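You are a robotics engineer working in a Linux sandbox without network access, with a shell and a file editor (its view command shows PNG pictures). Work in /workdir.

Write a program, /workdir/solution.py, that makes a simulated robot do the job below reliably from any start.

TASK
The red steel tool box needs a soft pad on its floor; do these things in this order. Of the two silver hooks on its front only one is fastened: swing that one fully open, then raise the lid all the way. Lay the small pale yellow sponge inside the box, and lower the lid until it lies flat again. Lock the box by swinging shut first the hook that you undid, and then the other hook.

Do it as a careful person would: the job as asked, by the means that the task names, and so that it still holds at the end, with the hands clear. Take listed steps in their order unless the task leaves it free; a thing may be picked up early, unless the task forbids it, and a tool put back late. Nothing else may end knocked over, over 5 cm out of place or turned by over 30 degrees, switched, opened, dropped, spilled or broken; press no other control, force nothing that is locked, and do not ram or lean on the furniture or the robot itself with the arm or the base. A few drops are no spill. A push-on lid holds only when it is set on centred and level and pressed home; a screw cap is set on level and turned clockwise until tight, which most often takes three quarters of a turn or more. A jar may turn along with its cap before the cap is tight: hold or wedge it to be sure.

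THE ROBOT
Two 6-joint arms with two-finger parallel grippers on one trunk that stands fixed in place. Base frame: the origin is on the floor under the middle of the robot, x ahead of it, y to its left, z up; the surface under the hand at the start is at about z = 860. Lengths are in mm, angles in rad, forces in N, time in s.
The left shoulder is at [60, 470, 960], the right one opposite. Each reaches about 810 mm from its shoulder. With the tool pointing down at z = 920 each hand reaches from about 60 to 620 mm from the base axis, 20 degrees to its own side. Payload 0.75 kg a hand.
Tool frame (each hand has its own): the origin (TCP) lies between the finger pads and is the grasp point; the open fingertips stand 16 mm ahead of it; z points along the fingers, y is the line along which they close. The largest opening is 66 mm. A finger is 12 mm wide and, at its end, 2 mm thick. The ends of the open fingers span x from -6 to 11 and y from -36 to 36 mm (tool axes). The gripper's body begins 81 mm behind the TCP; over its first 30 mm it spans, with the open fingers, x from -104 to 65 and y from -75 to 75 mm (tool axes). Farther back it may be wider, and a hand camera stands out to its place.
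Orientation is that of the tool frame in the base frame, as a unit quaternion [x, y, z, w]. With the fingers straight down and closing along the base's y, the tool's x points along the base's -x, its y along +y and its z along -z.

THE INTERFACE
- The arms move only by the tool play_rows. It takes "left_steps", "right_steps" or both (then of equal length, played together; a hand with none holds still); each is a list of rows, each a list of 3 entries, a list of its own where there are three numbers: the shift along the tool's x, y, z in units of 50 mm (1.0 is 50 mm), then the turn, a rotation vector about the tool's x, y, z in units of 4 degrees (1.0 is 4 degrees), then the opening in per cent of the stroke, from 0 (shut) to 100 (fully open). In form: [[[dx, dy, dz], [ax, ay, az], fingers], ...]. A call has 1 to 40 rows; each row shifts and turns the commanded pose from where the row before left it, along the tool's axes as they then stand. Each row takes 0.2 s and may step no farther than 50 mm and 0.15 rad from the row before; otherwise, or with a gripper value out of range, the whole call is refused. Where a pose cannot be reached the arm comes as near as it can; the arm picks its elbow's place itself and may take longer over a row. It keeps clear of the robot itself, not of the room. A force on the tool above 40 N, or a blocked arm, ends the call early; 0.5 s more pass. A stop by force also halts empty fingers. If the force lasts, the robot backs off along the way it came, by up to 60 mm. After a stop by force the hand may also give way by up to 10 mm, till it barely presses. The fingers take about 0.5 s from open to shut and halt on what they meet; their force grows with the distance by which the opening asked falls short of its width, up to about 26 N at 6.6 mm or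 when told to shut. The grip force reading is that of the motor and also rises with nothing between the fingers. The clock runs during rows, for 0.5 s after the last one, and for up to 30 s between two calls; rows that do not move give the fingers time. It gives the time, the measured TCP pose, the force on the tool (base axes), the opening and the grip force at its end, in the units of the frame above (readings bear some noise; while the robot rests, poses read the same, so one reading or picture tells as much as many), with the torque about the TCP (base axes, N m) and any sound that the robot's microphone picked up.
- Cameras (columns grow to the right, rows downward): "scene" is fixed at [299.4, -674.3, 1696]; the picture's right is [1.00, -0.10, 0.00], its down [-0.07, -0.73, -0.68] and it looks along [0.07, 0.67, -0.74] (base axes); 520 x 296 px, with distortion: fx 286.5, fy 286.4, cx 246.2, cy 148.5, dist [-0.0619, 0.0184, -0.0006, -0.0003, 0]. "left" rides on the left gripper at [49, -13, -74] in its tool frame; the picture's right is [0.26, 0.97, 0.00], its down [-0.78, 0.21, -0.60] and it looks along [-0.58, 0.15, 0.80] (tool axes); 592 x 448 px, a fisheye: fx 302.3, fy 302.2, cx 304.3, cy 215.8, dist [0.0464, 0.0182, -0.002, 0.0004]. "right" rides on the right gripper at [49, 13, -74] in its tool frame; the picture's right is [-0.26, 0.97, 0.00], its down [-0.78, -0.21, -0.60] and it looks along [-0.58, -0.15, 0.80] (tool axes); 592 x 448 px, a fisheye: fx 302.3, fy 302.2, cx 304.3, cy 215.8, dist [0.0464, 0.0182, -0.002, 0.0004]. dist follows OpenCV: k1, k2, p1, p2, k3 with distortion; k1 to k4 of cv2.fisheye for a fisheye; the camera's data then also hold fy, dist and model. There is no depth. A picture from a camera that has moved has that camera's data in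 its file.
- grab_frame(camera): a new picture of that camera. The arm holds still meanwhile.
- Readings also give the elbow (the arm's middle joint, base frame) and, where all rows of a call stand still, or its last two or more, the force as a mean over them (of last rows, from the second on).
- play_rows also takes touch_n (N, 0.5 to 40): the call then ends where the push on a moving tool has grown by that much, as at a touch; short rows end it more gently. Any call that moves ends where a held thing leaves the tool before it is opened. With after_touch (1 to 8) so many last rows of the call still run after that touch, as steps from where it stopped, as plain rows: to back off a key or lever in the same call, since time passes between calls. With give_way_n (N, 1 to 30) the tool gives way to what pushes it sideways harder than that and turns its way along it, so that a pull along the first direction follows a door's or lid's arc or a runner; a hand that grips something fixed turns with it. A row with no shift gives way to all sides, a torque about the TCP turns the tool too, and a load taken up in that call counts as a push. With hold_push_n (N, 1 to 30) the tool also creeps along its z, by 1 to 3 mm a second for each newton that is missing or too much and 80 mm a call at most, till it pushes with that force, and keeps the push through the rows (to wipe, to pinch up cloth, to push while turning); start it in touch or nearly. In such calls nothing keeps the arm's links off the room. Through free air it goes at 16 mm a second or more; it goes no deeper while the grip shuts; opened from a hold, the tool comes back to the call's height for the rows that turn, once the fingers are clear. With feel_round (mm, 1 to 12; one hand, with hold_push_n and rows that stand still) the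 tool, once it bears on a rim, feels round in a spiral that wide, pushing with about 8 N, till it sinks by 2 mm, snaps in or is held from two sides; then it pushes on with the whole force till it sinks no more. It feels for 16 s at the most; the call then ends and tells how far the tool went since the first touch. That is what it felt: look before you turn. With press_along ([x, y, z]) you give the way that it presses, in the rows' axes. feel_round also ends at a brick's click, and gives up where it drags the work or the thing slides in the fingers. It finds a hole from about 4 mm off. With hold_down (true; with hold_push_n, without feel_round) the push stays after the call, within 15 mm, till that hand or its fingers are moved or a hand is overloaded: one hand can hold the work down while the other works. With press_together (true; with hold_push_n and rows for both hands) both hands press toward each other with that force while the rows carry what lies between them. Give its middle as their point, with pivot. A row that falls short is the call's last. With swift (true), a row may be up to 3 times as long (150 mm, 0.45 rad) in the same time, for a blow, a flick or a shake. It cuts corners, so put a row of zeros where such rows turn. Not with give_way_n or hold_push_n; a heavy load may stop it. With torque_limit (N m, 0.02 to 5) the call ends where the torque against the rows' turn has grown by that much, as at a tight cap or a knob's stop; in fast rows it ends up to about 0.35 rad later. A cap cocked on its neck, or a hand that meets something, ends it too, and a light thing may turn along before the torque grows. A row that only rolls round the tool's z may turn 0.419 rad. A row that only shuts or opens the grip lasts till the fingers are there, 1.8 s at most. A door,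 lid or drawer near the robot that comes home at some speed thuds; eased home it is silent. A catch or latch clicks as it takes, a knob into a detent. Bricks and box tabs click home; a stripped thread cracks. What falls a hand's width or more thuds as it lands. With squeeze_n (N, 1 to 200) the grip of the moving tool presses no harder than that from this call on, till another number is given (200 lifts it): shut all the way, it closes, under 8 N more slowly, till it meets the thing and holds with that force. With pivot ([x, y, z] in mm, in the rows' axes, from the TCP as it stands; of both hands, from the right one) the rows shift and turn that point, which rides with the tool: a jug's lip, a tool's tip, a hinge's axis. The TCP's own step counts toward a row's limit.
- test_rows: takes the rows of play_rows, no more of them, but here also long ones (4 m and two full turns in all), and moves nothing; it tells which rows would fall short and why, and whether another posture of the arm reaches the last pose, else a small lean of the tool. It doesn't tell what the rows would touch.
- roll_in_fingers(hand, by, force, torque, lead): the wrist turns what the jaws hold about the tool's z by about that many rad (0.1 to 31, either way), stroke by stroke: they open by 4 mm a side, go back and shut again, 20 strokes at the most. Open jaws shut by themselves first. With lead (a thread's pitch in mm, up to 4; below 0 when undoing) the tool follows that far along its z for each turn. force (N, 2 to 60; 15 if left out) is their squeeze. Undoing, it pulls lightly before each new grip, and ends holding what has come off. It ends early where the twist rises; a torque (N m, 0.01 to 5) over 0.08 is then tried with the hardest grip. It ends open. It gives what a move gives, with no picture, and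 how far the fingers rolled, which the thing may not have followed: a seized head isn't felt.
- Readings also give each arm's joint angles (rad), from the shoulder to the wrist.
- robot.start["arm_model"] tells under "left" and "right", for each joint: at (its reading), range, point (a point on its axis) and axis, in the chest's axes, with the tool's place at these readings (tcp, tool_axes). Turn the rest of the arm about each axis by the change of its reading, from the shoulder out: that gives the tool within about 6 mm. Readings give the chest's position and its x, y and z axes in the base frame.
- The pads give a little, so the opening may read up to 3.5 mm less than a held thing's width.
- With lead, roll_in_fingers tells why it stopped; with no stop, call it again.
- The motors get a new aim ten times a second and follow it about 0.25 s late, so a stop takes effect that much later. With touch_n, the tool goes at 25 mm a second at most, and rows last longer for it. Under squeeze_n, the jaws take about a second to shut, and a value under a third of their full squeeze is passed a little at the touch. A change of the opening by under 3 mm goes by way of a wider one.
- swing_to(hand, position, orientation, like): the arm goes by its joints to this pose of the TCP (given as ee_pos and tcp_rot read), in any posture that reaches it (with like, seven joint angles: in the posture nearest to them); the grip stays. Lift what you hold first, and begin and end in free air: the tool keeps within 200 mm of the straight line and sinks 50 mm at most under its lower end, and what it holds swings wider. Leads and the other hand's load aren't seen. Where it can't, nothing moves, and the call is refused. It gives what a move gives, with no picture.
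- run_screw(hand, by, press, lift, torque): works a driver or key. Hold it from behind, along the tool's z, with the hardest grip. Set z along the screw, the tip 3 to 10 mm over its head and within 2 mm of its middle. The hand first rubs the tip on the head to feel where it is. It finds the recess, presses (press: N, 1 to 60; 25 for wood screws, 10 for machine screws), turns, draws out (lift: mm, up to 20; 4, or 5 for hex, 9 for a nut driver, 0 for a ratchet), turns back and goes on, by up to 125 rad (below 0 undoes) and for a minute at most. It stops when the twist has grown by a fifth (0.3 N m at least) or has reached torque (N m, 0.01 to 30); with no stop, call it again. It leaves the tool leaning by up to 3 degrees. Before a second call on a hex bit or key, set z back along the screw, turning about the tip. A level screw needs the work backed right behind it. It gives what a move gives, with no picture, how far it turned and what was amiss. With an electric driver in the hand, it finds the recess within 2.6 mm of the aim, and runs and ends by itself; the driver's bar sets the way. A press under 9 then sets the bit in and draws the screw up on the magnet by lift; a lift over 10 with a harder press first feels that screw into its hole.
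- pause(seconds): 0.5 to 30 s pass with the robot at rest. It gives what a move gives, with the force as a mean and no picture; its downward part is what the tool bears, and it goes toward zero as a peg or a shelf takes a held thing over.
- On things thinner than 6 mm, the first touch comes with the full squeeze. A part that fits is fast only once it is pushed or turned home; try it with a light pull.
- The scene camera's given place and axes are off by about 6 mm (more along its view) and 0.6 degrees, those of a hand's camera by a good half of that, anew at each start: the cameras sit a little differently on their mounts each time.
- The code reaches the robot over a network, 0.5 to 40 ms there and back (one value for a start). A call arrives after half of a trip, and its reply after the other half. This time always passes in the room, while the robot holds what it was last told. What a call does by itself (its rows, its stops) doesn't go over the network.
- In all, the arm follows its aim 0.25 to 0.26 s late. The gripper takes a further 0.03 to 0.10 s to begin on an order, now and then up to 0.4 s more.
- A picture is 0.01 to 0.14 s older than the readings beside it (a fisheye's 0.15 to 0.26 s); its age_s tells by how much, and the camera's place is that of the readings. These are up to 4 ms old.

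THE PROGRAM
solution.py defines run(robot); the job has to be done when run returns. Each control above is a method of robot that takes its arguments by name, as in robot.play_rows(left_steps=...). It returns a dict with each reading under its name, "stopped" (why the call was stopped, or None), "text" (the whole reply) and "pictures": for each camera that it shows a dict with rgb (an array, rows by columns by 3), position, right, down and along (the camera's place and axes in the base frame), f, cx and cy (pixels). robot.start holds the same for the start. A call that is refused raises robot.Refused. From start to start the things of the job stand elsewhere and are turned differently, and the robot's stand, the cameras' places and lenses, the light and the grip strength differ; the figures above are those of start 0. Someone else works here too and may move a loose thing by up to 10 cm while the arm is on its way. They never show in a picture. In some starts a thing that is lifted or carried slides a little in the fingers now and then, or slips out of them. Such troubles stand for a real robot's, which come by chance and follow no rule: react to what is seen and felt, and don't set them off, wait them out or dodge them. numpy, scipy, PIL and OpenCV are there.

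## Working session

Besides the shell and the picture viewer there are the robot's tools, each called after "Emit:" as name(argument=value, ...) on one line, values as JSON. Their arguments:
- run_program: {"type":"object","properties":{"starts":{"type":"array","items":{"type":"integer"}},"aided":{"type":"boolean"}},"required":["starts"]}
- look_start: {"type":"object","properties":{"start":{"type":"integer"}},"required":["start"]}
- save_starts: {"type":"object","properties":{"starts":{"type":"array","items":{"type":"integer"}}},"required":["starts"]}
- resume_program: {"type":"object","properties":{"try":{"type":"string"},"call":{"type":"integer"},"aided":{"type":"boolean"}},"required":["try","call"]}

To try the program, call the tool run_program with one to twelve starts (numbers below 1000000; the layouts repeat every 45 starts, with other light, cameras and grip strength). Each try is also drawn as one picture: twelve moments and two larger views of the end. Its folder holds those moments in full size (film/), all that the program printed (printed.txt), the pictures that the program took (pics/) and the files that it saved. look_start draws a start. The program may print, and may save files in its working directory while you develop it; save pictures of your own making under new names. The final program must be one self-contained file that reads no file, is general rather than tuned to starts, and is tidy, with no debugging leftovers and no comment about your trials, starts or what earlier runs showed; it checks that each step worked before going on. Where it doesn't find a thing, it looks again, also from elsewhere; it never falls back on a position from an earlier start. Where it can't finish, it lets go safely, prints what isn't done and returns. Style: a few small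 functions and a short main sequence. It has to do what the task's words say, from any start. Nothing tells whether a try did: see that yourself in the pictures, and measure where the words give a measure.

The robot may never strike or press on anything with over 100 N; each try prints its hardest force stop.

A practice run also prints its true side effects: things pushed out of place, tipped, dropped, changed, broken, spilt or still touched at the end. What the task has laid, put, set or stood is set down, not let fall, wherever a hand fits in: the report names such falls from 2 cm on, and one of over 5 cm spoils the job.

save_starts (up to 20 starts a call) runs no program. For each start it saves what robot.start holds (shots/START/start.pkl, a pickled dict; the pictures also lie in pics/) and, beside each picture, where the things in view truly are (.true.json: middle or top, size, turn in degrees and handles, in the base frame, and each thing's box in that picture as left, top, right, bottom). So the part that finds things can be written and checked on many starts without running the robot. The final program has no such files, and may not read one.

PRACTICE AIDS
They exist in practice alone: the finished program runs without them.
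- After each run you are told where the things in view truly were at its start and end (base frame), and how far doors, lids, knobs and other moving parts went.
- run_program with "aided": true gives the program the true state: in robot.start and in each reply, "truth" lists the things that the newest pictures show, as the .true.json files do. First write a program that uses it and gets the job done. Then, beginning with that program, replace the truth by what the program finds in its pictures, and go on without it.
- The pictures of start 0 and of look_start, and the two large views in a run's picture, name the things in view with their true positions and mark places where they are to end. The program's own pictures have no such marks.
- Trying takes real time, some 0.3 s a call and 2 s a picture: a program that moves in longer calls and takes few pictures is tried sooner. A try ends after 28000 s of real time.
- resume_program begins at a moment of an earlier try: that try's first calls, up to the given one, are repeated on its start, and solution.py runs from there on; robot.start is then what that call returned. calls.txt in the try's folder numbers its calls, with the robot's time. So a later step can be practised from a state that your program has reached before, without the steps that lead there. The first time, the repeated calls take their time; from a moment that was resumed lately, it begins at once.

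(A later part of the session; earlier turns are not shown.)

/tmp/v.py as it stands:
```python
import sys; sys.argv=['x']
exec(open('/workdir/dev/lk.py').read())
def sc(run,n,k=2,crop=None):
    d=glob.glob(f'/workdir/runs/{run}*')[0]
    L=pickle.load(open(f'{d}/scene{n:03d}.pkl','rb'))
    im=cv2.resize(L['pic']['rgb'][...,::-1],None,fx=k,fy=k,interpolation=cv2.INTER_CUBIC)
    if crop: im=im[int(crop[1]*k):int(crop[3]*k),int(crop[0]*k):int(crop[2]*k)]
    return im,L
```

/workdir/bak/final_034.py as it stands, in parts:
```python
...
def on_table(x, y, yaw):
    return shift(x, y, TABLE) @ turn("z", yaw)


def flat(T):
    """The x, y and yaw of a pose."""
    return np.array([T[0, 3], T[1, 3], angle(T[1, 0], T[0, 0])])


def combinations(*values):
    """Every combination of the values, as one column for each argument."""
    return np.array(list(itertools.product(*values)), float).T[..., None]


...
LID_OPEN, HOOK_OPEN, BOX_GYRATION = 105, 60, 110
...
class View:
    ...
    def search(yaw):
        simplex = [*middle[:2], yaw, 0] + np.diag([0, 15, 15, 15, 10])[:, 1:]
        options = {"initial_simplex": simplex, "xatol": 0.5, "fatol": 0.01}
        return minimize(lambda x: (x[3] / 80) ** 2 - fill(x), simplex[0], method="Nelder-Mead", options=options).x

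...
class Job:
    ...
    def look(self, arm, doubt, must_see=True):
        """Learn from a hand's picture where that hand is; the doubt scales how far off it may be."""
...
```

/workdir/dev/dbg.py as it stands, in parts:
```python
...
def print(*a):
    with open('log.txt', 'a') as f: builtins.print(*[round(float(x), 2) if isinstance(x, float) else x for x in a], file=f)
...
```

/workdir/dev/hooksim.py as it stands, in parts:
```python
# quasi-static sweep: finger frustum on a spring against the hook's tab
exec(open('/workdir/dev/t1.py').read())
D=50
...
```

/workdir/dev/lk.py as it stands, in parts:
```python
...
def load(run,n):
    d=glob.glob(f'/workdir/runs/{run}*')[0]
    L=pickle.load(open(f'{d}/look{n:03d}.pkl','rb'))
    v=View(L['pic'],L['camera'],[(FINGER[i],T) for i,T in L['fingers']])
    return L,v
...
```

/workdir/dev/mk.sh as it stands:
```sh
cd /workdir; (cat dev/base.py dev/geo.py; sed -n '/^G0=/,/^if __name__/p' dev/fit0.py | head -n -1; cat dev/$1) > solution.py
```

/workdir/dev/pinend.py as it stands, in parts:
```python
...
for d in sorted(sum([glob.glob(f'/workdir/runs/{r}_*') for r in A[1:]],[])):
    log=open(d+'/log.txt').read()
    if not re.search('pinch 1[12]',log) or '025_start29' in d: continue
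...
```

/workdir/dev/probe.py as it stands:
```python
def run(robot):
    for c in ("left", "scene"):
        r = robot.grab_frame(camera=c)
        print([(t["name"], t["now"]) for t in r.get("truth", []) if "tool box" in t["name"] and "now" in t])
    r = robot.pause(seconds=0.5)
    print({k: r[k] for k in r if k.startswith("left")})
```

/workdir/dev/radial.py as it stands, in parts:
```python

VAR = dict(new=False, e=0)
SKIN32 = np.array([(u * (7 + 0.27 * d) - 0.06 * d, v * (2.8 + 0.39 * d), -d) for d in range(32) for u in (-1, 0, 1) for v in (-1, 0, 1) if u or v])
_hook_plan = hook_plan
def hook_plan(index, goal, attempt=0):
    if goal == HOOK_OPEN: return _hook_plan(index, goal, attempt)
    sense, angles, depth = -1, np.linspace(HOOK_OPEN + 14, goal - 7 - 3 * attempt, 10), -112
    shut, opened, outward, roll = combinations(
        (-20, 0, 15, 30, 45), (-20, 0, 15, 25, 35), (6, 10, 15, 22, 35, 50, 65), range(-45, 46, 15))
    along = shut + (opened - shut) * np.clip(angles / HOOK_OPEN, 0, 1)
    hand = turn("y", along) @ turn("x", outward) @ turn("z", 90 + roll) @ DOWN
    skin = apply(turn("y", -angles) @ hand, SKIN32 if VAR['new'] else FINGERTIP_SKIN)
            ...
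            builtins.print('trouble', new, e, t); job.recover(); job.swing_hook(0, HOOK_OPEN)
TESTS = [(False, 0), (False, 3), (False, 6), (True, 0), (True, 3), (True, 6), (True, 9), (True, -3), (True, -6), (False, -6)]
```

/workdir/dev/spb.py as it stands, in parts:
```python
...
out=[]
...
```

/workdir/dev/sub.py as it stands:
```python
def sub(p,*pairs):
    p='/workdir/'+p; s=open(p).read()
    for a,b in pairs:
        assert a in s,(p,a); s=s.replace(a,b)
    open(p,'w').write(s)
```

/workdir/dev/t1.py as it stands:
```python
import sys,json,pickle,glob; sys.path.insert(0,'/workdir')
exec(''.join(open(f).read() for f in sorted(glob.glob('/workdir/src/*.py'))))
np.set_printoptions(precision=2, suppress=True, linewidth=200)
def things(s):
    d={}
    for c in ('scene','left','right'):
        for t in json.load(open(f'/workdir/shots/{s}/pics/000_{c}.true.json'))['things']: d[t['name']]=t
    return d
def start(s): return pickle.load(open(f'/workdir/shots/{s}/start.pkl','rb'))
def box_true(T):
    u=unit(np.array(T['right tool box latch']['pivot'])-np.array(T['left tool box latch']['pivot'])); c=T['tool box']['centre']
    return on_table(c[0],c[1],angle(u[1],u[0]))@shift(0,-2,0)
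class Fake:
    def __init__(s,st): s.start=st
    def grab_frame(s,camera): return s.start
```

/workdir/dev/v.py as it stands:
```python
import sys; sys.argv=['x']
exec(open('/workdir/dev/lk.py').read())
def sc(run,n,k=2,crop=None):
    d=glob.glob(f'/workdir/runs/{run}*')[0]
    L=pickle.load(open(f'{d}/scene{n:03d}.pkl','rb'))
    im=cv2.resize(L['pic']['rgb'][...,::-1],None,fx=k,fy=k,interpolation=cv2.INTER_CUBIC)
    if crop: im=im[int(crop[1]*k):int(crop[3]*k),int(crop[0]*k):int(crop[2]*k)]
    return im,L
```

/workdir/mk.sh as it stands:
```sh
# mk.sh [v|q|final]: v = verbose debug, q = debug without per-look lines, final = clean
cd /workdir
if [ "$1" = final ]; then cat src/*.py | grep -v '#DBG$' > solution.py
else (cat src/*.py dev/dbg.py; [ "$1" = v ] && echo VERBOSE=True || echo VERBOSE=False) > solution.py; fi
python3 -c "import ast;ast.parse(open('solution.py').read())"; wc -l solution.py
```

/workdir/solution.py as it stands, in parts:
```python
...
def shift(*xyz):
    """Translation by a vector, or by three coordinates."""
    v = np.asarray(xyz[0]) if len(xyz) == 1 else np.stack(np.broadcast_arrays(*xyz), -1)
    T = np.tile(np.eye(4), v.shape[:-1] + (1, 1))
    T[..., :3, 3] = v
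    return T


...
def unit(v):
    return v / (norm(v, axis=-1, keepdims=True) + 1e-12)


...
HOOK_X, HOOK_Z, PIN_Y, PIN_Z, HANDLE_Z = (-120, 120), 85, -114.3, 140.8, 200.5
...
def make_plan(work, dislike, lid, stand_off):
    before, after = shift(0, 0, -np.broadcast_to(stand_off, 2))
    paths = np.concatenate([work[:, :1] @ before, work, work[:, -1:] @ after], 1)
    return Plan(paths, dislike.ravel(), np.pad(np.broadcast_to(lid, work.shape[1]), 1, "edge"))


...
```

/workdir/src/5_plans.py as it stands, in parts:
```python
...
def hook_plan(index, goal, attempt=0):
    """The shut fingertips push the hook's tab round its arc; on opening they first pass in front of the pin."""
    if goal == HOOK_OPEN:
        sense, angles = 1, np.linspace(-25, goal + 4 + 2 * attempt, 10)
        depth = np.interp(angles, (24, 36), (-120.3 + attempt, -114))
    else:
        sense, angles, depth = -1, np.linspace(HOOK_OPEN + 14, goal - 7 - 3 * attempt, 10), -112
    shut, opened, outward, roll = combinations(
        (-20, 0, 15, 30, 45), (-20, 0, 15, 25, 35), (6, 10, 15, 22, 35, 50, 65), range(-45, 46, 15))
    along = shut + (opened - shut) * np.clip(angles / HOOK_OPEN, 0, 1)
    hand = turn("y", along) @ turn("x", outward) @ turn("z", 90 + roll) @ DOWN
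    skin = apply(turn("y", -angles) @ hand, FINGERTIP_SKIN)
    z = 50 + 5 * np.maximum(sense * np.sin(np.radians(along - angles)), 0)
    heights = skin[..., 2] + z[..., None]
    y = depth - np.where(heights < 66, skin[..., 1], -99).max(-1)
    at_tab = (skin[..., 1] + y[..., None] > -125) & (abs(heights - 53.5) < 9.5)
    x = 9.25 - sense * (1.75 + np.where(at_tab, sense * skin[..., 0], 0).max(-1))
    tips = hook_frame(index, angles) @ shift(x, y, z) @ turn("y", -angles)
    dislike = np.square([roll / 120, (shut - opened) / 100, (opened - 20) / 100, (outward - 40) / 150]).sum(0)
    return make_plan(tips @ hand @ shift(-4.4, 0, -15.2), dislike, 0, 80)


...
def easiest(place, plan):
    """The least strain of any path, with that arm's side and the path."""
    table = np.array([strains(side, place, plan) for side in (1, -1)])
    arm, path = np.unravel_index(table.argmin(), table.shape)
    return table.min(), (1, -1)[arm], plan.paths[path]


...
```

```bash
cd /workdir
cat dev/margin.py; cat dev/pl.py; tail -5 /tmp/margin3.txt
```

```text
import sys; sys.argv0=list(sys.argv)
exec(open('/workdir/dev/v.py').read())
from multiprocessing import Pool
def work(s):
    T=things(s); box=box_true(T); sp=T['waxing sponge']; sponge=on_table(*sp['centre'][:2],100)
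    rng=np.random.default_rng(s+100); off=np.r_[rng.normal(0,7,2),0]; box=shift(off)@box; sponge=shift(off+np.r_[rng.normal(0,5,2),0])@sponge; edge=sp['centre'][0]-145-6+off[0]+rng.normal(0,3); options=[]
    hp=[hook_plan(i,g) for i in (0,1) for g in (0,60)]
    for sw in (0,12,24):
        tr=clear_track(flat(box),sponge,edge,sw); options.append((*choose_stations(tr,hp,sponge),sw,tr))
        if options[-1][0]<1: break
    o=min(options,key=lambda o:o[0]); tr=o[4]; rng=np.random.default_rng(s)
    H,L=point_on(tr,o[1]),point_on(tr,o[2])
    e=easiest(on_table(*L),sponge_plan(inv(on_table(*L))@sponge))
    res={k:[] for k in ('hook','lid','sp','moved')}
    for n in range(10):
        d=np.r_[rng.normal(0,9,2),rng.normal(0,2.5)]
        res['hook'].append(max(easiest(on_table(*(H+d)),p)[0] for p in hp) if o[1]>2.3 else 0)
        P=on_table(*(L+d)); res['lid'].append(easiest(P,lid_plan(0,105))[0])
        S=shift(*rng.normal(0,7,2),0)@sponge@turn('z',rng.normal(0,6))
        res['sp'].append(easiest(P,sponge_plan(inv(P)@S))[0])
        a=n*np.pi/5; S=shift(80*np.cos(a),80*np.sin(a),0)@sponge
        if SHELL.gap(apply(inv(P),[S[:3,3]+[0,0,14]]))[0]>40: res['moved'].append(easiest(P,sponge_plan(inv(P)@S))[0])
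    return f"{s:2d} {o[0]:.1f} st({o[1]:g},{o[2]:g},{o[3]}) L{L.round()} arm{e[1]:2d} sp {e[0]:.2f} | "+' '.join(f"{k} max{min(max(v),9):.1f} bad{sum(x>4 for x in v)}/{len(v)}" for k,v in res.items() if max(v)>1.5)
if __name__=='__main__':
    with Pool(2) as p:
        for l in p.imap(work,[int(a) for a in sys.argv0[1:]] or range(45)): sys.stdout.write(l+'\n'); sys.stdout.flush()
import sys; sys.argv0=list(sys.argv)
exec(open('/workdir/dev/v.py').read())
from multiprocessing import Pool
def work(s):
    T=things(s); box=box_true(T); sp=T['waxing sponge']; sponge=on_table(*sp['centre'][:2],100)
    edge=sp['centre'][0]-145-12; options=[]
    hp=[hook_plan(i,g) for i in (0,1) for g in (0,60)]
    for sw in (0,12,24):
        tr=clear_track(flat(box),sponge,edge,sw); options.append((*choose_stations(tr,hp,sponge),sw))
        if options[-1][0]<.8: break
    o=min(options); return f'{s}:{o[0]:.2f}({o[1]:g},{o[2]:g},{o[3]})'
if __name__=='__main__':
    print(things(0)['waxing sponge'])
    with Pool(2) as p: print(*p.map(work,[int(a) for a in sys.argv0[1:]] or range(45)))
40 1.2 st(2,2,0) L[291. 176.  90.] arm-1 sp 0.80 | 
41 1.0 st(2.875,2,0) L[344.   2.  89.] arm-1 sp 0.09 | 
42 0.7 st(2,2,0) L[302. 140. -89.] arm-1 sp 0.55 | 
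43 1.5 st(2.625,2.375,0) L[284.  86. 109.] arm-1 sp 0.95 | sp max1.8 bad0/10 moved max1.7 bad0/10
44 0.3 st(2,2,0) L[301.  96. -90.] arm-1 sp 0.19 | 
```

```bash
cd /workdir && python3 - <<'E'
exec(open('dev/sub.py').read())
sub('src/5_plans.py' if __import__('os').path.exists('src/5_plans.py') else __import__('glob').glob('src/5*')[0],
('''    """The shut fingertips push the hook's tab round its arc; on opening they first pass in front of the pin."""
    if goal == HOOK_OPEN:
        sense, angles = 1, np.linspace(-25, goal + 4 + 2 * attempt, 10)
        depth = np.interp(angles, (24, 36), (-120.3 + attempt, -114))
    else:
        sense, angles, depth = -1, np.linspace(HOOK_OPEN + 14, goal - 7 - 3 * attempt, 10), -112
    shut, opened, outward, roll = combinations(
        (-20, 0, 15, 30, 45), (-20, 0, 15, 25, 35), (6, 10, 15, 22, 35, 50, 65), range(-45, 46, 15))
''','''    """The shut fingertips push the hook's tab round its arc.

    On opening they first pass in front of the pin; on shutting they dip toward the pivot to get behind the tab.
    """
    if goal == HOOK_OPEN:
        sense, angles = 1, np.linspace(-25, goal + 4 + 2 * attempt, 10)
        depth, lift = np.interp(angles, (24, 36), (-120.3 + attempt, -114)), 5
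    else:
        sense, angles = -1, np.linspace(HOOK_OPEN + 14, goal - 7 - 3 * attempt, 10)
        depth, lift = -112, np.interp(angles, (56, 74), (-5, 5))
    shut, opened, outward, roll = combinations(
        (-20, 0, 15, 30, 45), (15, 25, 35), (6, 10, 15, 22, 35, 50, 65), range(-45, 46, 15))
'''),
("z = 50 + 5 * np.maximum(sense","z = 50 + lift * np.maximum(sense"))
E
cat > /tmp/p6.py <<'E'
exec(open('/workdir/dev/t1.py').read())
O={}; exec(open('/workdir/bak/final_034.py').read(),O)
import re
old=[O['hook_plan'](i,g) for i in (0,1) for g in (0,60)]; new=[hook_plan(i,g) for i in (0,1) for g in (0,60)]
seen=set(); rng=np.random.default_rng(0)
for d in sorted(glob.glob('/workdir/runs/0[123]*'),reverse=True):
    s=int(d.split('start')[1])%45
    try: t=open(d+'/log.txt').read()
    except: continue
    m=re.search(r'== shut the other hook.*?look(\d+)',t,re.S)
    if s in seen or not m: continue
    seen.add(s); P=pickle.load(open(f'{d}/look{int(m[1]):03d}.pkl','rb'))['prior']; out=[]
    for dd in [(0,0,0),(8,8,2),(8,-8,-2),(15,0,0)]:
        Q=on_table(*(flat(P)+dd))
        a=[easiest(Q,p)[0] for p in old]; b=[easiest(Q,p)[0] for p in new]
        out.append('%.2f/%.2f'%(max(a),max(b))+('*' if max(np.subtract(b,a))>0.15 else ''))
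    print(s,d[-12:],flat(P).round(),*out,flush=True)
print(sorted(set(range(45))-seen))
E
time python3 /tmp/p6.py
```

```text
39 035_start129 [302. 300. -91.] 0.02/0.02 0.02/0.02 0.02/0.02 0.02/0.02
35 035_start125 [291.  93. -90.] 0.00/0.00 0.00/0.00 0.00/0.00 0.00/0.00
0 /033_start90 [ 355.  -81. -100.] 0.01/0.01 0.02/0.02 0.01/0.01 0.01/0.01
28 033_start118 [305. 115. -90.] 0.01/0.01 0.01/0.01 0.01/0.01 0.01/0.01
9 /032_start99 [379. 266.  92.] 1.77/1.77 1.74/1.74 1.95/1.95 1.94/1.94
6 /032_start96 [296. 163. -88.] 0.01/0.01 0.01/0.01 0.01/0.01 0.01/0.01
1 /032_start91 [288. 157.  96.] 0.35/0.35 0.32/0.32 0.58/0.58 0.53/0.53
34 /032_start79 [359. 310.  91.] 1.31/1.31 1.37/1.37 1.78/1.82 1.77/1.84
44 /031_start89 [296. 100. -90.] 0.00/0.00 0.00/0.00 0.00/0.00 0.00/0.00
43 /031_start88 [286. 173. 109.] 0.07/0.07 0.07/0.07 0.12/0.12 0.11/0.11
42 /031_start87 [291. 254. -91.] 0.02/0.02 0.02/0.02 0.02/0.02 0.02/0.02
41 /031_start86 [332. 272.  85.] 1.01/1.01 1.04/1.04 1.39/1.39 1.38/1.38
40 /031_start85 [292. 311.  87.] 0.39/0.39 0.42/0.42 0.60/0.60 0.62/0.62
38 /031_start83 [309. 108. -92.] 0.01/0.01 0.01/0.01 0.01/0.01 0.01/0.01
37 /031_start82 [ 342.  127. -103.] 0.03/0.03 0.03/0.03 0.03/0.03 0.03/0.03
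36 /031_start81 [271. 281.  81.] 0.33/0.33 0.36/0.36 0.56/0.56 0.56/0.56
29 /031_start74 [325. 311. -84.] 0.02/0.02 0.02/0.02 0.02/0.02 0.02/0.02
8 s/022_start8 [300. 148. -93.] 0.01/0.01 0.01/0.01 0.01/0.01 0.01/0.01
7 s/022_start7 [280. 171.  97.] 0.23/0.23 0.21/0.21 0.34/0.34 0.33/0.33
5 s/022_start5 [312. 130. -94.] 0.01/0.01 0.01/0.01 0.01/0.01 0.01/0.01
4 s/022_start4 [292. 137. -91.] 0.01/0.01 0.01/0.01 0.01/0.01 0.01/0.01
26 /022_start26 [274. 273.  81.] 0.31/0.31 0.32/0.32 0.54/0.54 0.54/0.54
23 /022_start23 [292. 185.  99.] 0.22/0.22 0.21/0.21 0.36/0.36 0.34/0.34
2 s/022_start2 [302. 129. -87.] 0.01/0.01 0.01/0.01 0.01/0.01 0.01/0.01
13 /022_start13 [298. 153. -76.] 0.00/0.00 0.00/0.00 0.00/0.00 0.00/0.00
3 /021_start93 [359.  96. -74.] 0.01/0.01 0.01/0.01 0.00/0.00 0.01/0.01
21 /021_start66 [299. 123. -77.] 0.00/0.00 0.00/0.00 0.00/0.00 0.00/0.00
20 /021_start65 [ 387. -115.  -95.] 0.01/0.01 0.01/0.01 0.01/0.01 0.01/0.01
19 /021_start64 [295.  46. -90.] 0.00/0.00 0.00/0.00 0.00/0.00 0.00/0.00
18 /021_start63 [300.  71. -85.] 0.00/0.00 0.00/0.00 0.00/0.00 0.00/0.00
17 /021_start62 [329. 310.  95.] 0.49/0.49 0.54/0.54 0.69/0.69 0.72/0.72
16 /021_start61 [270. 155.  95.] 0.26/0.26 0.24/0.24 0.40/0.40 0.35/0.35
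15 /021_start60 [284. 287.  85.] 0.29/0.29 0.30/0.30 0.46/0.46 0.46/0.46
12 /021_start57 [303. -83. -81.] 0.01/0.01 0.01/0.01 0.01/0.01 0.01/0.01
11 /021_start56 [326. 312.  92.] 0.50/0.50 0.54/0.54 0.81/0.81 0.83/0.83
10 /021_start55 [322. 308.  89.] 0.67/0.67 0.72/0.72 0.90/0.90 0.91/0.91
14 /020_start59 [316. 110. -81.] 0.00/0.00 0.00/0.00 0.00/0.00 0.00/0.00
24 /018_start24 [308. 311.  92.] 0.30/0.30 0.32/0.32 0.44/0.44 0.46/0.46
[22, 25, 27, 30, 31, 32, 33]
real	3m23.955s
user	3m20.885s
sys	0m3.047s
```

```bash
cd /workdir && python3 - <<'E'
s=open('dev/radial.py').read()
head='''
VAR = dict(new=False, e=0)
_hook_plan = hook_plan
def hook_plan(index, goal, attempt=0):
    plan = _hook_plan(index, goal, attempt)
    if goal == HOOK_OPEN: return plan
    tips = (plan.paths[:, 1:-1] @ shift(4.4, 0, 15.2))[..., :3, 3] - [HOOK_X[index], 0, HOOK_Z]
    return make_plan(shift(VAR['e'] * unit(tips * [1, 0, 1])) @ plan.paths[:, 1:-1], plan.dislike, 0, 80)

'''
s=head+s[s.index('def run'):s.index('TESTS = [')]+"TESTS = [(True, e) for e in (0, 3, 6, 8, -3, -5, 0)]\n"
open('dev/radial2.py','w').write(s)
E
bash mk.sh v; cat dev/radial2.py >> solution.py
```

```text
1251 solution.py
```

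Emit:
run_program(starts=[129,125,86], aided=true)

```text
start 129: the program ran to its end; ended at 732 s after 373 calls; force stops 0; side effects: toolbox was pushed out of place; picture: runs/039_start129/film.png
truly, at the start (base frame, mm): left tool box latch middle [379.0, 232.0, 974.0], turned to 0.0 degrees (shut 0.0, open 60.0); tool box lid middle [486.0, 116.0, 1017.0], turned to -0.0 degrees (shut 0.0, open 105.0); waxing sponge middle [350.0, -70.0, 874.0]; tool box middle [488.0, 116.0, 922.0], turned -90.0 degrees; right tool box latch middle [377.0, -31.0, 955.0], turned to 60.0 degrees (shut 0.0, open 60.0); cordless drill middle [514.0, -329.0, 998.0], turned 82.0 degrees; drill chuck middle [528.0, -231.0, 1058.0], turned to 0.0 degrees (shut 0.0, open 360.0); ball-peen hammer middle [532.0, -598.0, 873.0], turned 86.0 degrees; drill battery middle [514.0, -324.0, 884.0], turned 82.0 degrees; soapstone stick middle [620.0, -540.0, 862.0], turned -75.0 degrees
truly, at the end (base frame, mm): left tool box latch middle [182.0, 379.0, 955.0], turned to 60.0 degrees (shut 0.0, open 60.0); tool box lid middle [288.0, 286.0, 1017.0], turned to -0.0 degrees (shut 0.0, open 105.0); waxing sponge middle [350.0, -70.0, 874.0]; tool box middle [290.0, 286.0, 922.0], turned -91.0 degrees; right tool box latch middle [179.0, 139.0, 955.0], turned to 60.0 degrees (shut 0.0, open 60.0)
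truly, parts that move: left tool box latch turns from 0 (shut) to 60 (open) degrees: 0 at the start, 0 to 60 on the way, 60 at the end; tool box lid turns from 0 (shut) to 105 (open) degrees: -0 at the start, -0 to -0 on the way, -0 at the end; right tool box latch turns from 0 (shut) to 60 (open) degrees: 60 at the start, 60 to 60 on the way, 60 at the end; drill chuck turns from 0 (shut) to 360 (open) degrees: 0 at the start, 0 to 0 on the way, 0 at the end; drill direction switch slides from -5 (shut) to 5 (open) mm: 5 at the start, 5 to 5 on the way, 5 at the end; drill trigger slides from 0 (shut) to 8 (open) mm: -0 at the start, -0 to -0 on the way, -0 at the end
new 0 hook 0.0 box moved [-0.5, 0.2, -0.2]
new 3 hook 0.0 box moved [0.0, 0.5, -0.2]
new 6 hook 0.0 box moved [0.3, 0.2, -0.2]
new 8 hook 60.0 box moved [0.2, 0.2, -0.1]
new -3 hook 0.0 box moved [-0.6, 0.0, -0.3]
new -5 hook 0.0 box moved [-2.0, 0.0, -0.4]
new 0 hook 0.0 box moved [-0.2, 0.3, -0.2]

start 125: the program ran to its end; ended at 713 s after 355 calls; force stops 0; side effects: toolbox was pushed out of place; picture: runs/039_start125/film.png
truly, at the start (base frame, mm): left tool box latch middle [366.0, 189.0, 974.0], turned to 0.0 degrees (shut 0.0, open 60.0); tool box lid middle [476.0, 76.0, 1017.0], turned to -0.0 degrees (shut 0.0, open 105.0); waxing sponge middle [350.0, -270.0, 874.0]; tool box middle [478.0, 76.0, 922.0], turned -89.0 degrees; right tool box latch middle [372.0, -74.0, 955.0], turned to 60.0 degrees (shut 0.0, open 60.0); drill chuck middle [528.0, -431.0, 1058.0], turned to 0.0 degrees (shut 0.0, open 360.0); drill direction switch middle [509.0, -529.0, 1024.0], slid to 5.0 (shut -5.0, open 5.0); drill trigger middle [517.0, -507.0, 1015.0],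 slid to -0.0 (shut 0.0, open 8.0); cordless drill middle [514.0, -529.0, 998.0], turned 82.0 degrees; drill battery release latch middle [522.0, -468.0, 886.0], turned to -0.0 degrees (shut 0.0, open 14.0); drill battery middle [514.0, -524.0, 884.0], turned 82.0 degrees; wooden vee block middle [515.0, 430.0, 876.0], turned -86.0 degrees; steel bench block middle [530.0, 570.0, 870.0], turned -97.0 degrees; centre punch middle [595.0, -385.0, 865.0], turned -102.0 degrees; ball-peen hammer middle [532.0, -798.0, 873.0], turned 86.0 degrees
truly, at the end (base frame, mm): left tool box latch middle [204.0, 187.0, 955.0], turned to 60.0 degrees (shut 0.0, open 60.0); tool box lid middle [309.0, 93.0, 1017.0], turned to -0.0 degrees (shut 0.0, open 105.0); waxing sponge middle [350.0, -270.0, 874.0]; tool box middle [311.0, 93.0, 922.0], turned -91.0 degrees; right tool box latch middle [199.0, -53.0, 955.0], turned to 60.0 degrees (shut 0.0, open 60.0)
truly, parts that move: left tool box latch turns from 0 (shut) to 60 (open) degrees: 0 at the start, 0 to 60 on the way, 60 at the end; tool box lid turns from 0 (shut) to 105 (open) degrees: -0 at the start, -0 to -0 on the way, -0 at the end; right tool box latch turns from 0 (shut) to 60 (open) degrees: 60 at the start, 60 to 60 on the way, 60 at the end; drill chuck turns from 0 (shut) to 360 (open) degrees: 0 at the start, 0 to 0 on the way, 0 at the end; drill direction switch slides from -5 (shut) to 5 (open) mm: 5 at the start, 5 to 5 on the way, 5 at the end; drill trigger slides from 0 (shut) to 8 (open) mm: -0 at the start, -0 to -0 on the way, -0 at the end; drill battery release latch turns from 0 (shut) to 14 (open) degrees: -0 at the start, -0 to -0 on the way, -0 at the end
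new 0 hook 0.0 box moved [-0.8, -0.0, -0.2]
new 3 hook 0.0 box moved [-0.4, -0.2, -0.1]
new 6 hook 0.0 box moved [-0.9, -0.5, -0.2]
new 8 hook 0.0 box moved [-0.2, -0.4, -0.1]
new -3 hook 0.0 box moved [-3.6, -1.5, -0.7]
new -5 hook 0.0 box moved [-2.3, 0.9, -0.7]
new 0 hook 0.0 box moved [-3.6, -0.9, -0.6]

start 86: the program ran to its end; ended at 755 s after 408 calls; force stops 0; side effects: toolbox was pushed out of place; picture: runs/039_start86/film.png
truly, at the start (base frame, mm): left tool box latch middle [631.0, -127.0, 974.0], turned to 0.0 degrees (shut 0.0, open 60.0); tool box lid middle [526.0, -10.0, 1017.0], turned to -0.0 degrees (shut 0.0, open 105.0); waxing sponge middle [400.0, -320.0, 874.0]; tool box middle [524.0, -10.0, 922.0], turned 89.0 degrees; right tool box latch middle [637.0, 136.0, 955.0], turned to 60.0 degrees (shut 0.0, open 60.0); drill chuck middle [578.0, -481.0, 1058.0], turned to 0.0 degrees (shut 0.0, open 360.0); drill direction switch middle [559.0, -579.0, 1024.0], slid to 5.0 (shut -5.0, open 5.0); drill trigger middle [567.0, -557.0, 1015.0], slid to -0.0 (shut 0.0, open 8.0); cordless drill middle [564.0, -579.0, 998.0], turned 82.0 degrees; drill battery release latch middle [572.0, -518.0, 886.0], turned to -0.0 degrees (shut 0.0, open 14.0); drill battery middle [564.0, -574.0, 884.0], turned 82.0 degrees; wooden vee block middle [565.0, 380.0, 876.0], turned -86.0 degrees; steel bench block middle [580.0, 520.0, 870.0], turned -97.0 degrees
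truly, at the end (base frame, mm): left tool box latch middle [438.0, 164.0, 955.0], turned to 60.0 degrees (shut 0.0, open 60.0); tool box lid middle [336.0, 261.0, 1017.0], turned to -0.0 degrees (shut 0.0, open 105.0); waxing sponge middle [400.0, -320.0, 874.0]; tool box middle [334.0, 262.0, 922.0], turned 87.0 degrees; right tool box latch middle [451.0, 403.0, 955.0], turned to 60.0 degrees (shut 0.0, open 60.0); wooden vee block middle [565.0, 380.0, 876.0], turned -86.0 degrees; broom head middle [781.0, 117.0, 877.0], turned -107.0 degrees; steel bench block middle [580.0, 520.0, 870.0], turned -97.0 degrees; broom head bristles middle [838.0, 302.0, 877.0], turned to 0.1 degrees (shut 0.0, open 28.0); pin tin middle [710.0, 520.0, 875.0], turned -90.0 degrees
truly, parts that move: left tool box latch turns from 0 (shut) to 60 (open) degrees: 0 at the start, 0 to 60 on the way, 60 at the end; tool box lid turns from 0 (shut) to 105 (open) degrees: -0 at the start, -0 to -0 on the way, -0 at the end; right tool box latch turns from 0 (shut) to 60 (open) degrees: 60 at the start, 60 to 60 on the way, 60 at the end; drill chuck turns from 0 (shut) to 360 (open) degrees: 0 at the start, 0 to 0 on the way, 0 at the end; drill direction switch slides from -5 (shut) to 5 (open) mm: 5 at the start, 5 to 5 on the way, 5 at the end; drill trigger slides from 0 (shut) to 8 (open) mm: -0 at the start, -0 to -0 on the way, -0 at the end; drill battery release latch turns from 0 (shut) to 14 (open) degrees: -0 at the start, -0 to -0 on the way, -0 at the end; broom head bristles turns from 0 (shut) to 28 (open) degrees: 0.1 at the start, 0.1 to 0.1 on the way, 0.1 at the end
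new 0 hook 0.0 box moved [-0.0, 0.4, -0.1]
new 3 hook 0.0 box moved [-0.2, 0.3, -0.1]
new 6 hook 0.0 box moved [-0.1, 0.4, -0.1]
new 8 hook 0.0 box moved [-0.0, 0.4, -0.1]
new -3 hook 0.0 box moved [0.1, 0.4, -0.0]
new -5 hook 0.0 box moved [0.1, 0.4, -0.1]
new 0 hook 0.0 box moved [-0.1, 0.4, -0.1]
```

```bash
cd /workdir && cp bak/final_034.py solution.py; rm -rf bak/src_039; cp -r src bak/src_039; cat runs/034_start125/printed.txt; awk 'NR>=82 && NR<=125' runs/034_start125/calls.txt | tr '\n' ';'; echo; ls runs/034_start125/pics | grep png | tr '\n' ' '; echo; sed -n '/== lower the lid/,/== shut the hook that/p' runs/031_start80/log.txt | cut -c1-160; cat dev/pinend.py
```

```text
Setback, trying to lower the lid: the way was blocked
Done.
82 265.0 s play_rows;83 265.1 s grab_frame;84 265.2 s grab_frame;85 267.0 s play_rows;86 269.4 s play_rows;87 269.4 s grab_frame;88 271.5 s play_rows;89 271.5 s grab_frame;90 273.6 s play_rows;91 273.6 s grab_frame;92 276.6 s play_rows;93 277.9 s play_rows;94 286.5 s play_rows;95 295.1 s play_rows;96 301.9 s play_rows;97 302.6 s swing_to;98 311.0 s play_rows;99 319.2 s play_rows;100 327.7 s play_rows;101 332.5 s play_rows;102 334.2 s play_rows;103 337.0 s play_rows;104 339.2 s play_rows;105 345.9 s play_rows;106 346.0 s grab_frame;107 346.2 s grab_frame;108 355.2 s play_rows;109 355.3 s grab_frame;110 364.8 s play_rows;111 371.3 s play_rows;112 371.4 s grab_frame;113 371.5 s grab_frame;114 373.2 s play_rows;115 375.8 s play_rows;116 375.8 s grab_frame;117 378.8 s play_rows;118 380.1 s play_rows;119 388.8 s play_rows;120 397.3 s play_rows;121 405.2 s play_rows;122 406.6 s play_rows;123 409.7 s play_rows;124 411.5 s play_rows;125 411.5 s grab_frame;
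000_left.png 000_right.png 000_scene.png 007_scene.png 008_left.png 012_right.png 018_scene.png 019_left.png 020_scene.png 021_right.png 025_left.png 034_scene.png 037_scene.png 038_left.png 041_scene.png 042_left.png 046_left.png 062_scene.png 063_left.png 065_scene.png 066_left.png 069_left.png 071_left.png 083_scene.png 084_left.png 089_right.png 098_right.png 105_scene.png 106_left.png 109_left.png 111_left.png 113_left.png 132_scene.png 133_left.png 135_right.png 139_scene.png 140_left.png 143_left.png 153_scene.png 154_left.png 156_scene.png 157_left.png 160_left.png 162_left.png 164_left.png 178_scene.png 179_left.png 186_scene.png 187_right.png 190_right.png 204_scene.png 205_right.png 209_scene.png 210_left.png 213_left.png 220_scene.png 
== lower the lid
plan 1 0.07 485.0 [ 0.    0.87 -0.5 ] [ 0.    0.87 -0.5 ]
  scene8 318/385 [ 0.1  0.  -0. ] 
  look13 l 53/53 [0.1 0.3 0. ] [ 0.1 -0.   0. ]
  look14 l 44/47 [-0.2 -0.2 -0.3] [-0.   0.1 -0. ]
   off [ 0.7  1.6 -3.6]
  look15 l 42/47 [-0.2 -0.2  0.2] [-0.1 -0.  -0. ]
   off [-1.3  1.5  0.5]
  look16 l 45/47 [ 0. -0. -0.] [-0.1 -0.   0. ]
   off [-1.   1.3  0.7]
pinch 11.4 [ 0.2  1.8 -1.2]
   STOP 260.6 stopped in row 30 (left hand): the force on the tool passed its limit at 40 N (the readings are from after the stop); the commanded pose is now th
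carried 9.9 [11.5 -0.4 33.8]
   F 269.9 [-9.7, 8.7, 34.3]
   F 271.0 [-9.9, 13.2, 34.2]
carried 9.9 [11.8 -0.1 30.7]
   F 279.6 [-8.2, 10.1, 32.3]
carried 9.9 [11.8 -0.1 28.7]
Setback, trying to lower the lid: the way was blocked
survey 0.98 105 [298.9  85.4 -89.3] 0.82
  look17 l 350/375 [-1.1  4.4 -0.8] [0.3 0.1 0.3]
  look18 r 266/305 [5.2 1.5 2.2] [ 1.1 -0.2  0.4]
sponge 0.93 [(array([303.,   4.,  79.]), 0)]
== lower the lid
plan 1 0.07 484.0 [ 0.    0.87 -0.5 ] [ 0.    0.87 -0.5 ]
  scene9 316/386 [ 0.4  0.  -0. ] 
  look19 l 52/52 [-1.5 -0.3  1.4] [ 0.  -0.4  0.1]
  look20 l 43/47 [-0.3 -0.3 -0. ] [-0.   0.1 -0. ]
   off [-1.5 -0.3 -1.4]
  look21 l 43/47 [-0.1 -0.1 -0.1] [-0.1  0.  -0. ]
   off [-1.1  0.4 -1.3]
  look22 l 45/47 [-0.1 -0.1  0. ] [-0. -0. -0.]
   off [-1.2  0.5 -0.9]
pinch 11.6 [-1.1  0.7 -2. ]
carried 11.6 [-0.   1.4  0.8]
  scene10 283/283 [1.  0.2 0.1] 
  look23 l 97/112 [ 3.1 -3.6  2.4] [-0.5  0.1  0.4]
== shut the hook that was undone
import sys; A=list(sys.argv)
exec(open('/workdir/dev/v.py').read())
import re
for d in sorted(sum([glob.glob(f'/workdir/runs/{r}_*') for r in A[1:]],[])):
    log=open(d+'/log.txt').read()
    if not re.search('pinch 1[12]',log) or '025_start29' in d: continue
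    F=pickle.load(open(d+'/follows.pkl','rb')); Ls=[pickle.load(open(f,'rb')) for f in sorted(glob.glob(d+'/look*.pkl'))]
    def at(L):
        side=1 if L['name']=='left' else -1
        return min((i for i,f in enumerate(F) if f['side']==side),key=lambda i:norm((shift(F[i]['errors'][6:])@links(side,F[i]['got']+F[i]['errors'][:6])[2]-L['pose'])[:3,3]))
    out=[]
    for a,b in zip(Ls,Ls[1:]):
        if a['lid']==b['lid'] or a['name']!=b['name']: continue
        i=at(b); j=at(a); side=F[i]['side']; FK=lambda k: links(side,F[k]['got']+F[i]['errors'][:6])[2]
        x=120*np.sign((inv(b['seen'])@b['pose'])[0,3]); pin=lambda L:apply(L['seen']@lid_frame(L['lid']),[(x,PIN_Y,PIN_Z)])
        s=apply(inv(a['pose']@inv(FK(j))@FK(j+1)),pin(a))[0]; e=apply(inv(b['pose']@inv(FK(i))@FK(i-1)),pin(b))[0]
        if norm(e)<30: out.append(('up ' if b['lid'] else 'down ')+f"{s[0]:5.1f}{s[2]:5.1f} >{e[0]:5.1f}{e[2]:5.1f}")
    sys.stdout.write(f"{d[14:]:13s} s{side:2d} "+' | '.join(out)+'\n')
```

```bash
cd /workdir && cp dev/probe.py solution.py
```

```text
(no output)
```

Emit:
resume_program(try="034_start125", call=98, aided=true)

```text
start 125: the program ran to its end; ended at 312 s after 3 calls; force stops 1, the hardest at 40 N; side effects: toolbox was pushed out of place; toolbox lid is still touched; picture: runs/040_start125/film.png
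truly, at the start (base frame, mm): left tool box latch middle [366.0, 189.0, 974.0], turned to 0.0 degrees (shut 0.0, open 60.0); tool box lid middle [476.0, 76.0, 1017.0], turned to -0.0 degrees (shut 0.0, open 105.0); waxing sponge middle [350.0, -270.0, 874.0]; tool box middle [478.0, 76.0, 922.0], turned -89.0 degrees; right tool box latch middle [372.0, -74.0, 955.0], turned to 60.0 degrees (shut 0.0, open 60.0); drill chuck middle [528.0, -431.0, 1058.0], turned to 0.0 degrees (shut 0.0, open 360.0); drill direction switch middle [509.0, -529.0, 1024.0], slid to 5.0 (shut -5.0, open 5.0); drill trigger middle [517.0, -507.0, 1015.0], slid to -0.0 (shut 0.0, open 8.0); cordless drill middle [514.0, -529.0, 998.0], turned 82.0 degrees; drill battery release latch middle [522.0, -468.0, 886.0], turned to -0.0 degrees (shut 0.0, open 14.0); drill battery middle [514.0, -524.0, 884.0], turned 82.0 degrees; wooden vee block middle [515.0, 430.0, 876.0], turned -86.0 degrees; steel bench block middle [530.0, 570.0, 870.0], turned -97.0 degrees; centre punch middle [595.0, -385.0, 865.0], turned -102.0 degrees; ball-peen hammer middle [532.0, -798.0, 873.0], turned 86.0 degrees
truly, at the end (base frame, mm): left tool box latch middle [203.0, 170.0, 957.0], turned to 60.0 degrees (shut 0.0, open 60.0); tool box lid middle [317.0, 80.0, 1028.0], turned to 5.6 degrees (shut 0.0, open 105.0); waxing sponge middle [310.0, 1.0, 879.0]; tool box middle [314.0, 80.0, 923.0], turned -89.0 degrees; right tool box latch middle [208.0, -70.0, 957.0], turned to 60.0 degrees (shut 0.0, open 60.0); wooden vee block middle [515.0, 430.0, 876.0], turned -86.0 degrees
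truly, parts that move: left tool box latch turns from 0 (shut) to 60 (open) degrees: 0 at the start, 0 to 60 on the way, 60 at the end; tool box lid turns from 0 (shut) to 105 (open) degrees: -0 at the start, -0 to 105 on the way, 5.6 at the end; right tool box latch turns from 0 (shut) to 60 (open) degrees: 60 at the start, 60 to 60 on the way, 60 at the end; drill chuck turns from 0 (shut) to 360 (open) degrees: 0 at the start, 0 to 0 on the way, 0 at the end; drill direction switch slides from -5 (shut) to 5 (open) mm: 5 at the start, 5 to 5 on the way, 5 at the end; drill trigger slides from 0 (shut) to 8 (open) mm: -0 at the start, -0 to -0 on the way, -0 at the end; drill battery release latch turns from 0 (shut) to 14 (open) degrees: -0 at the start, -0 to -0 on the way, -0 at the end
[('left tool box latch', 60.0), ('tool box lid', 5.7), ('right tool box latch', 60.0)]
[('left tool box latch', 60.0), ('tool box lid', 5.7), ('right tool box latch', 60.0)]
{'left_ee_pos': [200.3, 197.3, 1033.4], 'left_tcp_rot': [0.011, 0.832, 0.005, 0.554], 'left_ft_force': [-15.0, 7.0, 35.6], 'left_mean force': [-15.34, 6.67, 34.31], 'left_ft_torque': [1.38, -6.96, 2.64], 'left_gripper_width': 10.0, 'left_finger_force': 29.2, 'left_joint angles': [1.731, -0.134, 0.0, 2.248, -1.152, 1.496, 2.107], 'left_elbow': [56.1, 451.5, 1265.6]}
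```

Emit:
resume_program(try="034_start125", call=95, aided=true)

```text
start 125: the program ran to its end; ended at 296 s after 3 calls; force stops 0; side effects: toolbox was pushed out of place; toolbox lid is still touched; picture: runs/041_start125/film.png
truly, at the start (base frame, mm): left tool box latch middle [366.0, 189.0, 974.0], turned to 0.0 degrees (shut 0.0, open 60.0); tool box lid middle [476.0, 76.0, 1017.0], turned to -0.0 degrees (shut 0.0, open 105.0); waxing sponge middle [350.0, -270.0, 874.0]; tool box middle [478.0, 76.0, 922.0], turned -89.0 degrees; right tool box latch middle [372.0, -74.0, 955.0], turned to 60.0 degrees (shut 0.0, open 60.0); drill chuck middle [528.0, -431.0, 1058.0], turned to 0.0 degrees (shut 0.0, open 360.0); drill direction switch middle [509.0, -529.0, 1024.0], slid to 5.0 (shut -5.0, open 5.0); drill trigger middle [517.0, -507.0, 1015.0], slid to -0.0 (shut 0.0, open 8.0); cordless drill middle [514.0, -529.0, 998.0], turned 82.0 degrees; drill battery release latch middle [522.0, -468.0, 886.0], turned to -0.0 degrees (shut 0.0, open 14.0); drill battery middle [514.0, -524.0, 884.0], turned 82.0 degrees; wooden vee block middle [515.0, 430.0, 876.0], turned -86.0 degrees; steel bench block middle [530.0, 570.0, 870.0], turned -97.0 degrees; centre punch middle [595.0, -385.0, 865.0], turned -102.0 degrees; ball-peen hammer middle [532.0, -798.0, 873.0], turned 86.0 degrees
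truly, at the end (base frame, mm): left tool box latch middle [200.0, 170.0, 955.0], turned to 60.0 degrees (shut 0.0, open 60.0); tool box lid middle [318.0, 81.0, 1036.0], turned to 10.8 degrees (shut 0.0, open 105.0); waxing sponge middle [309.0, 1.0, 878.0]; tool box middle [312.0, 81.0, 922.0], turned -88.0 degrees; right tool box latch middle [206.0, -70.0, 955.0], turned to 60.0 degrees (shut 0.0, open 60.0); wooden vee block middle [515.0, 430.0, 876.0], turned -86.0 degrees
truly, parts that move: left tool box latch turns from 0 (shut) to 60 (open) degrees: 0 at the start, 0 to 60 on the way, 60 at the end; tool box lid turns from 0 (shut) to 105 (open) degrees: -0 at the start, -0 to 105 on the way, 10.8 at the end; right tool box latch turns from 0 (shut) to 60 (open) degrees: 60 at the start, 60 to 60 on the way, 60 at the end; drill chuck turns from 0 (shut) to 360 (open) degrees: 0 at the start, 0 to 0 on the way, 0 at the end; drill direction switch slides from -5 (shut) to 5 (open) mm: 5 at the start, 5 to 5 on the way, 5 at the end; drill trigger slides from 0 (shut) to 8 (open) mm: -0 at the start, -0 to -0 on the way, -0 at the end; drill battery release latch turns from 0 (shut) to 14 (open) degrees: -0 at the start, -0 to -0 on the way, -0 at the end
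[('left tool box latch', 60.0), ('tool box lid', 10.9), ('right tool box latch', 60.0)]
[('left tool box latch', 60.0), ('tool box lid', 10.9), ('right tool box latch', 60.0)]
{'left_ee_pos': [200.7, 196.9, 1050.2], 'left_tcp_rot': [0.008, 0.846, 0.009, 0.533], 'left_ft_force': [-2.4, 5.1, 21.5], 'left_mean force': [-3.44, 4.48, 21.49], 'left_ft_torque': [0.82, -3.85, 1.23], 'left_gripper_width': 10.0, 'left_finger_force': 28.7, 'left_joint angles': [1.712, -0.175, 0.0, 2.19, -1.105, 1.506, 2.009], 'left_elbow': [57.7, 461.4, 1266.7]}
```

```bash
cd /workdir && cp bak/final_034.py solution.py; python3 - <<'E'
import cv2,numpy as np,glob
fs=['runs/034_start125/pics/113_left.png',glob.glob('runs/041*/pics/*left.png')[0],glob.glob('runs/040*/pics/*left.png')[0]]
ims=[np.clip(cv2.imread(f)*1.7,0,255).astype(np.uint8) for f in fs]
z=[cv2.resize(im[90:314,170:466],None,fx=2,fy=2,interpolation=cv2.INTER_CUBIC) for im in ims]
cv2.imwrite('/tmp/a.png',np.vstack([np.hstack(ims),np.hstack(z)]))
E
```

```text
(no output)
```

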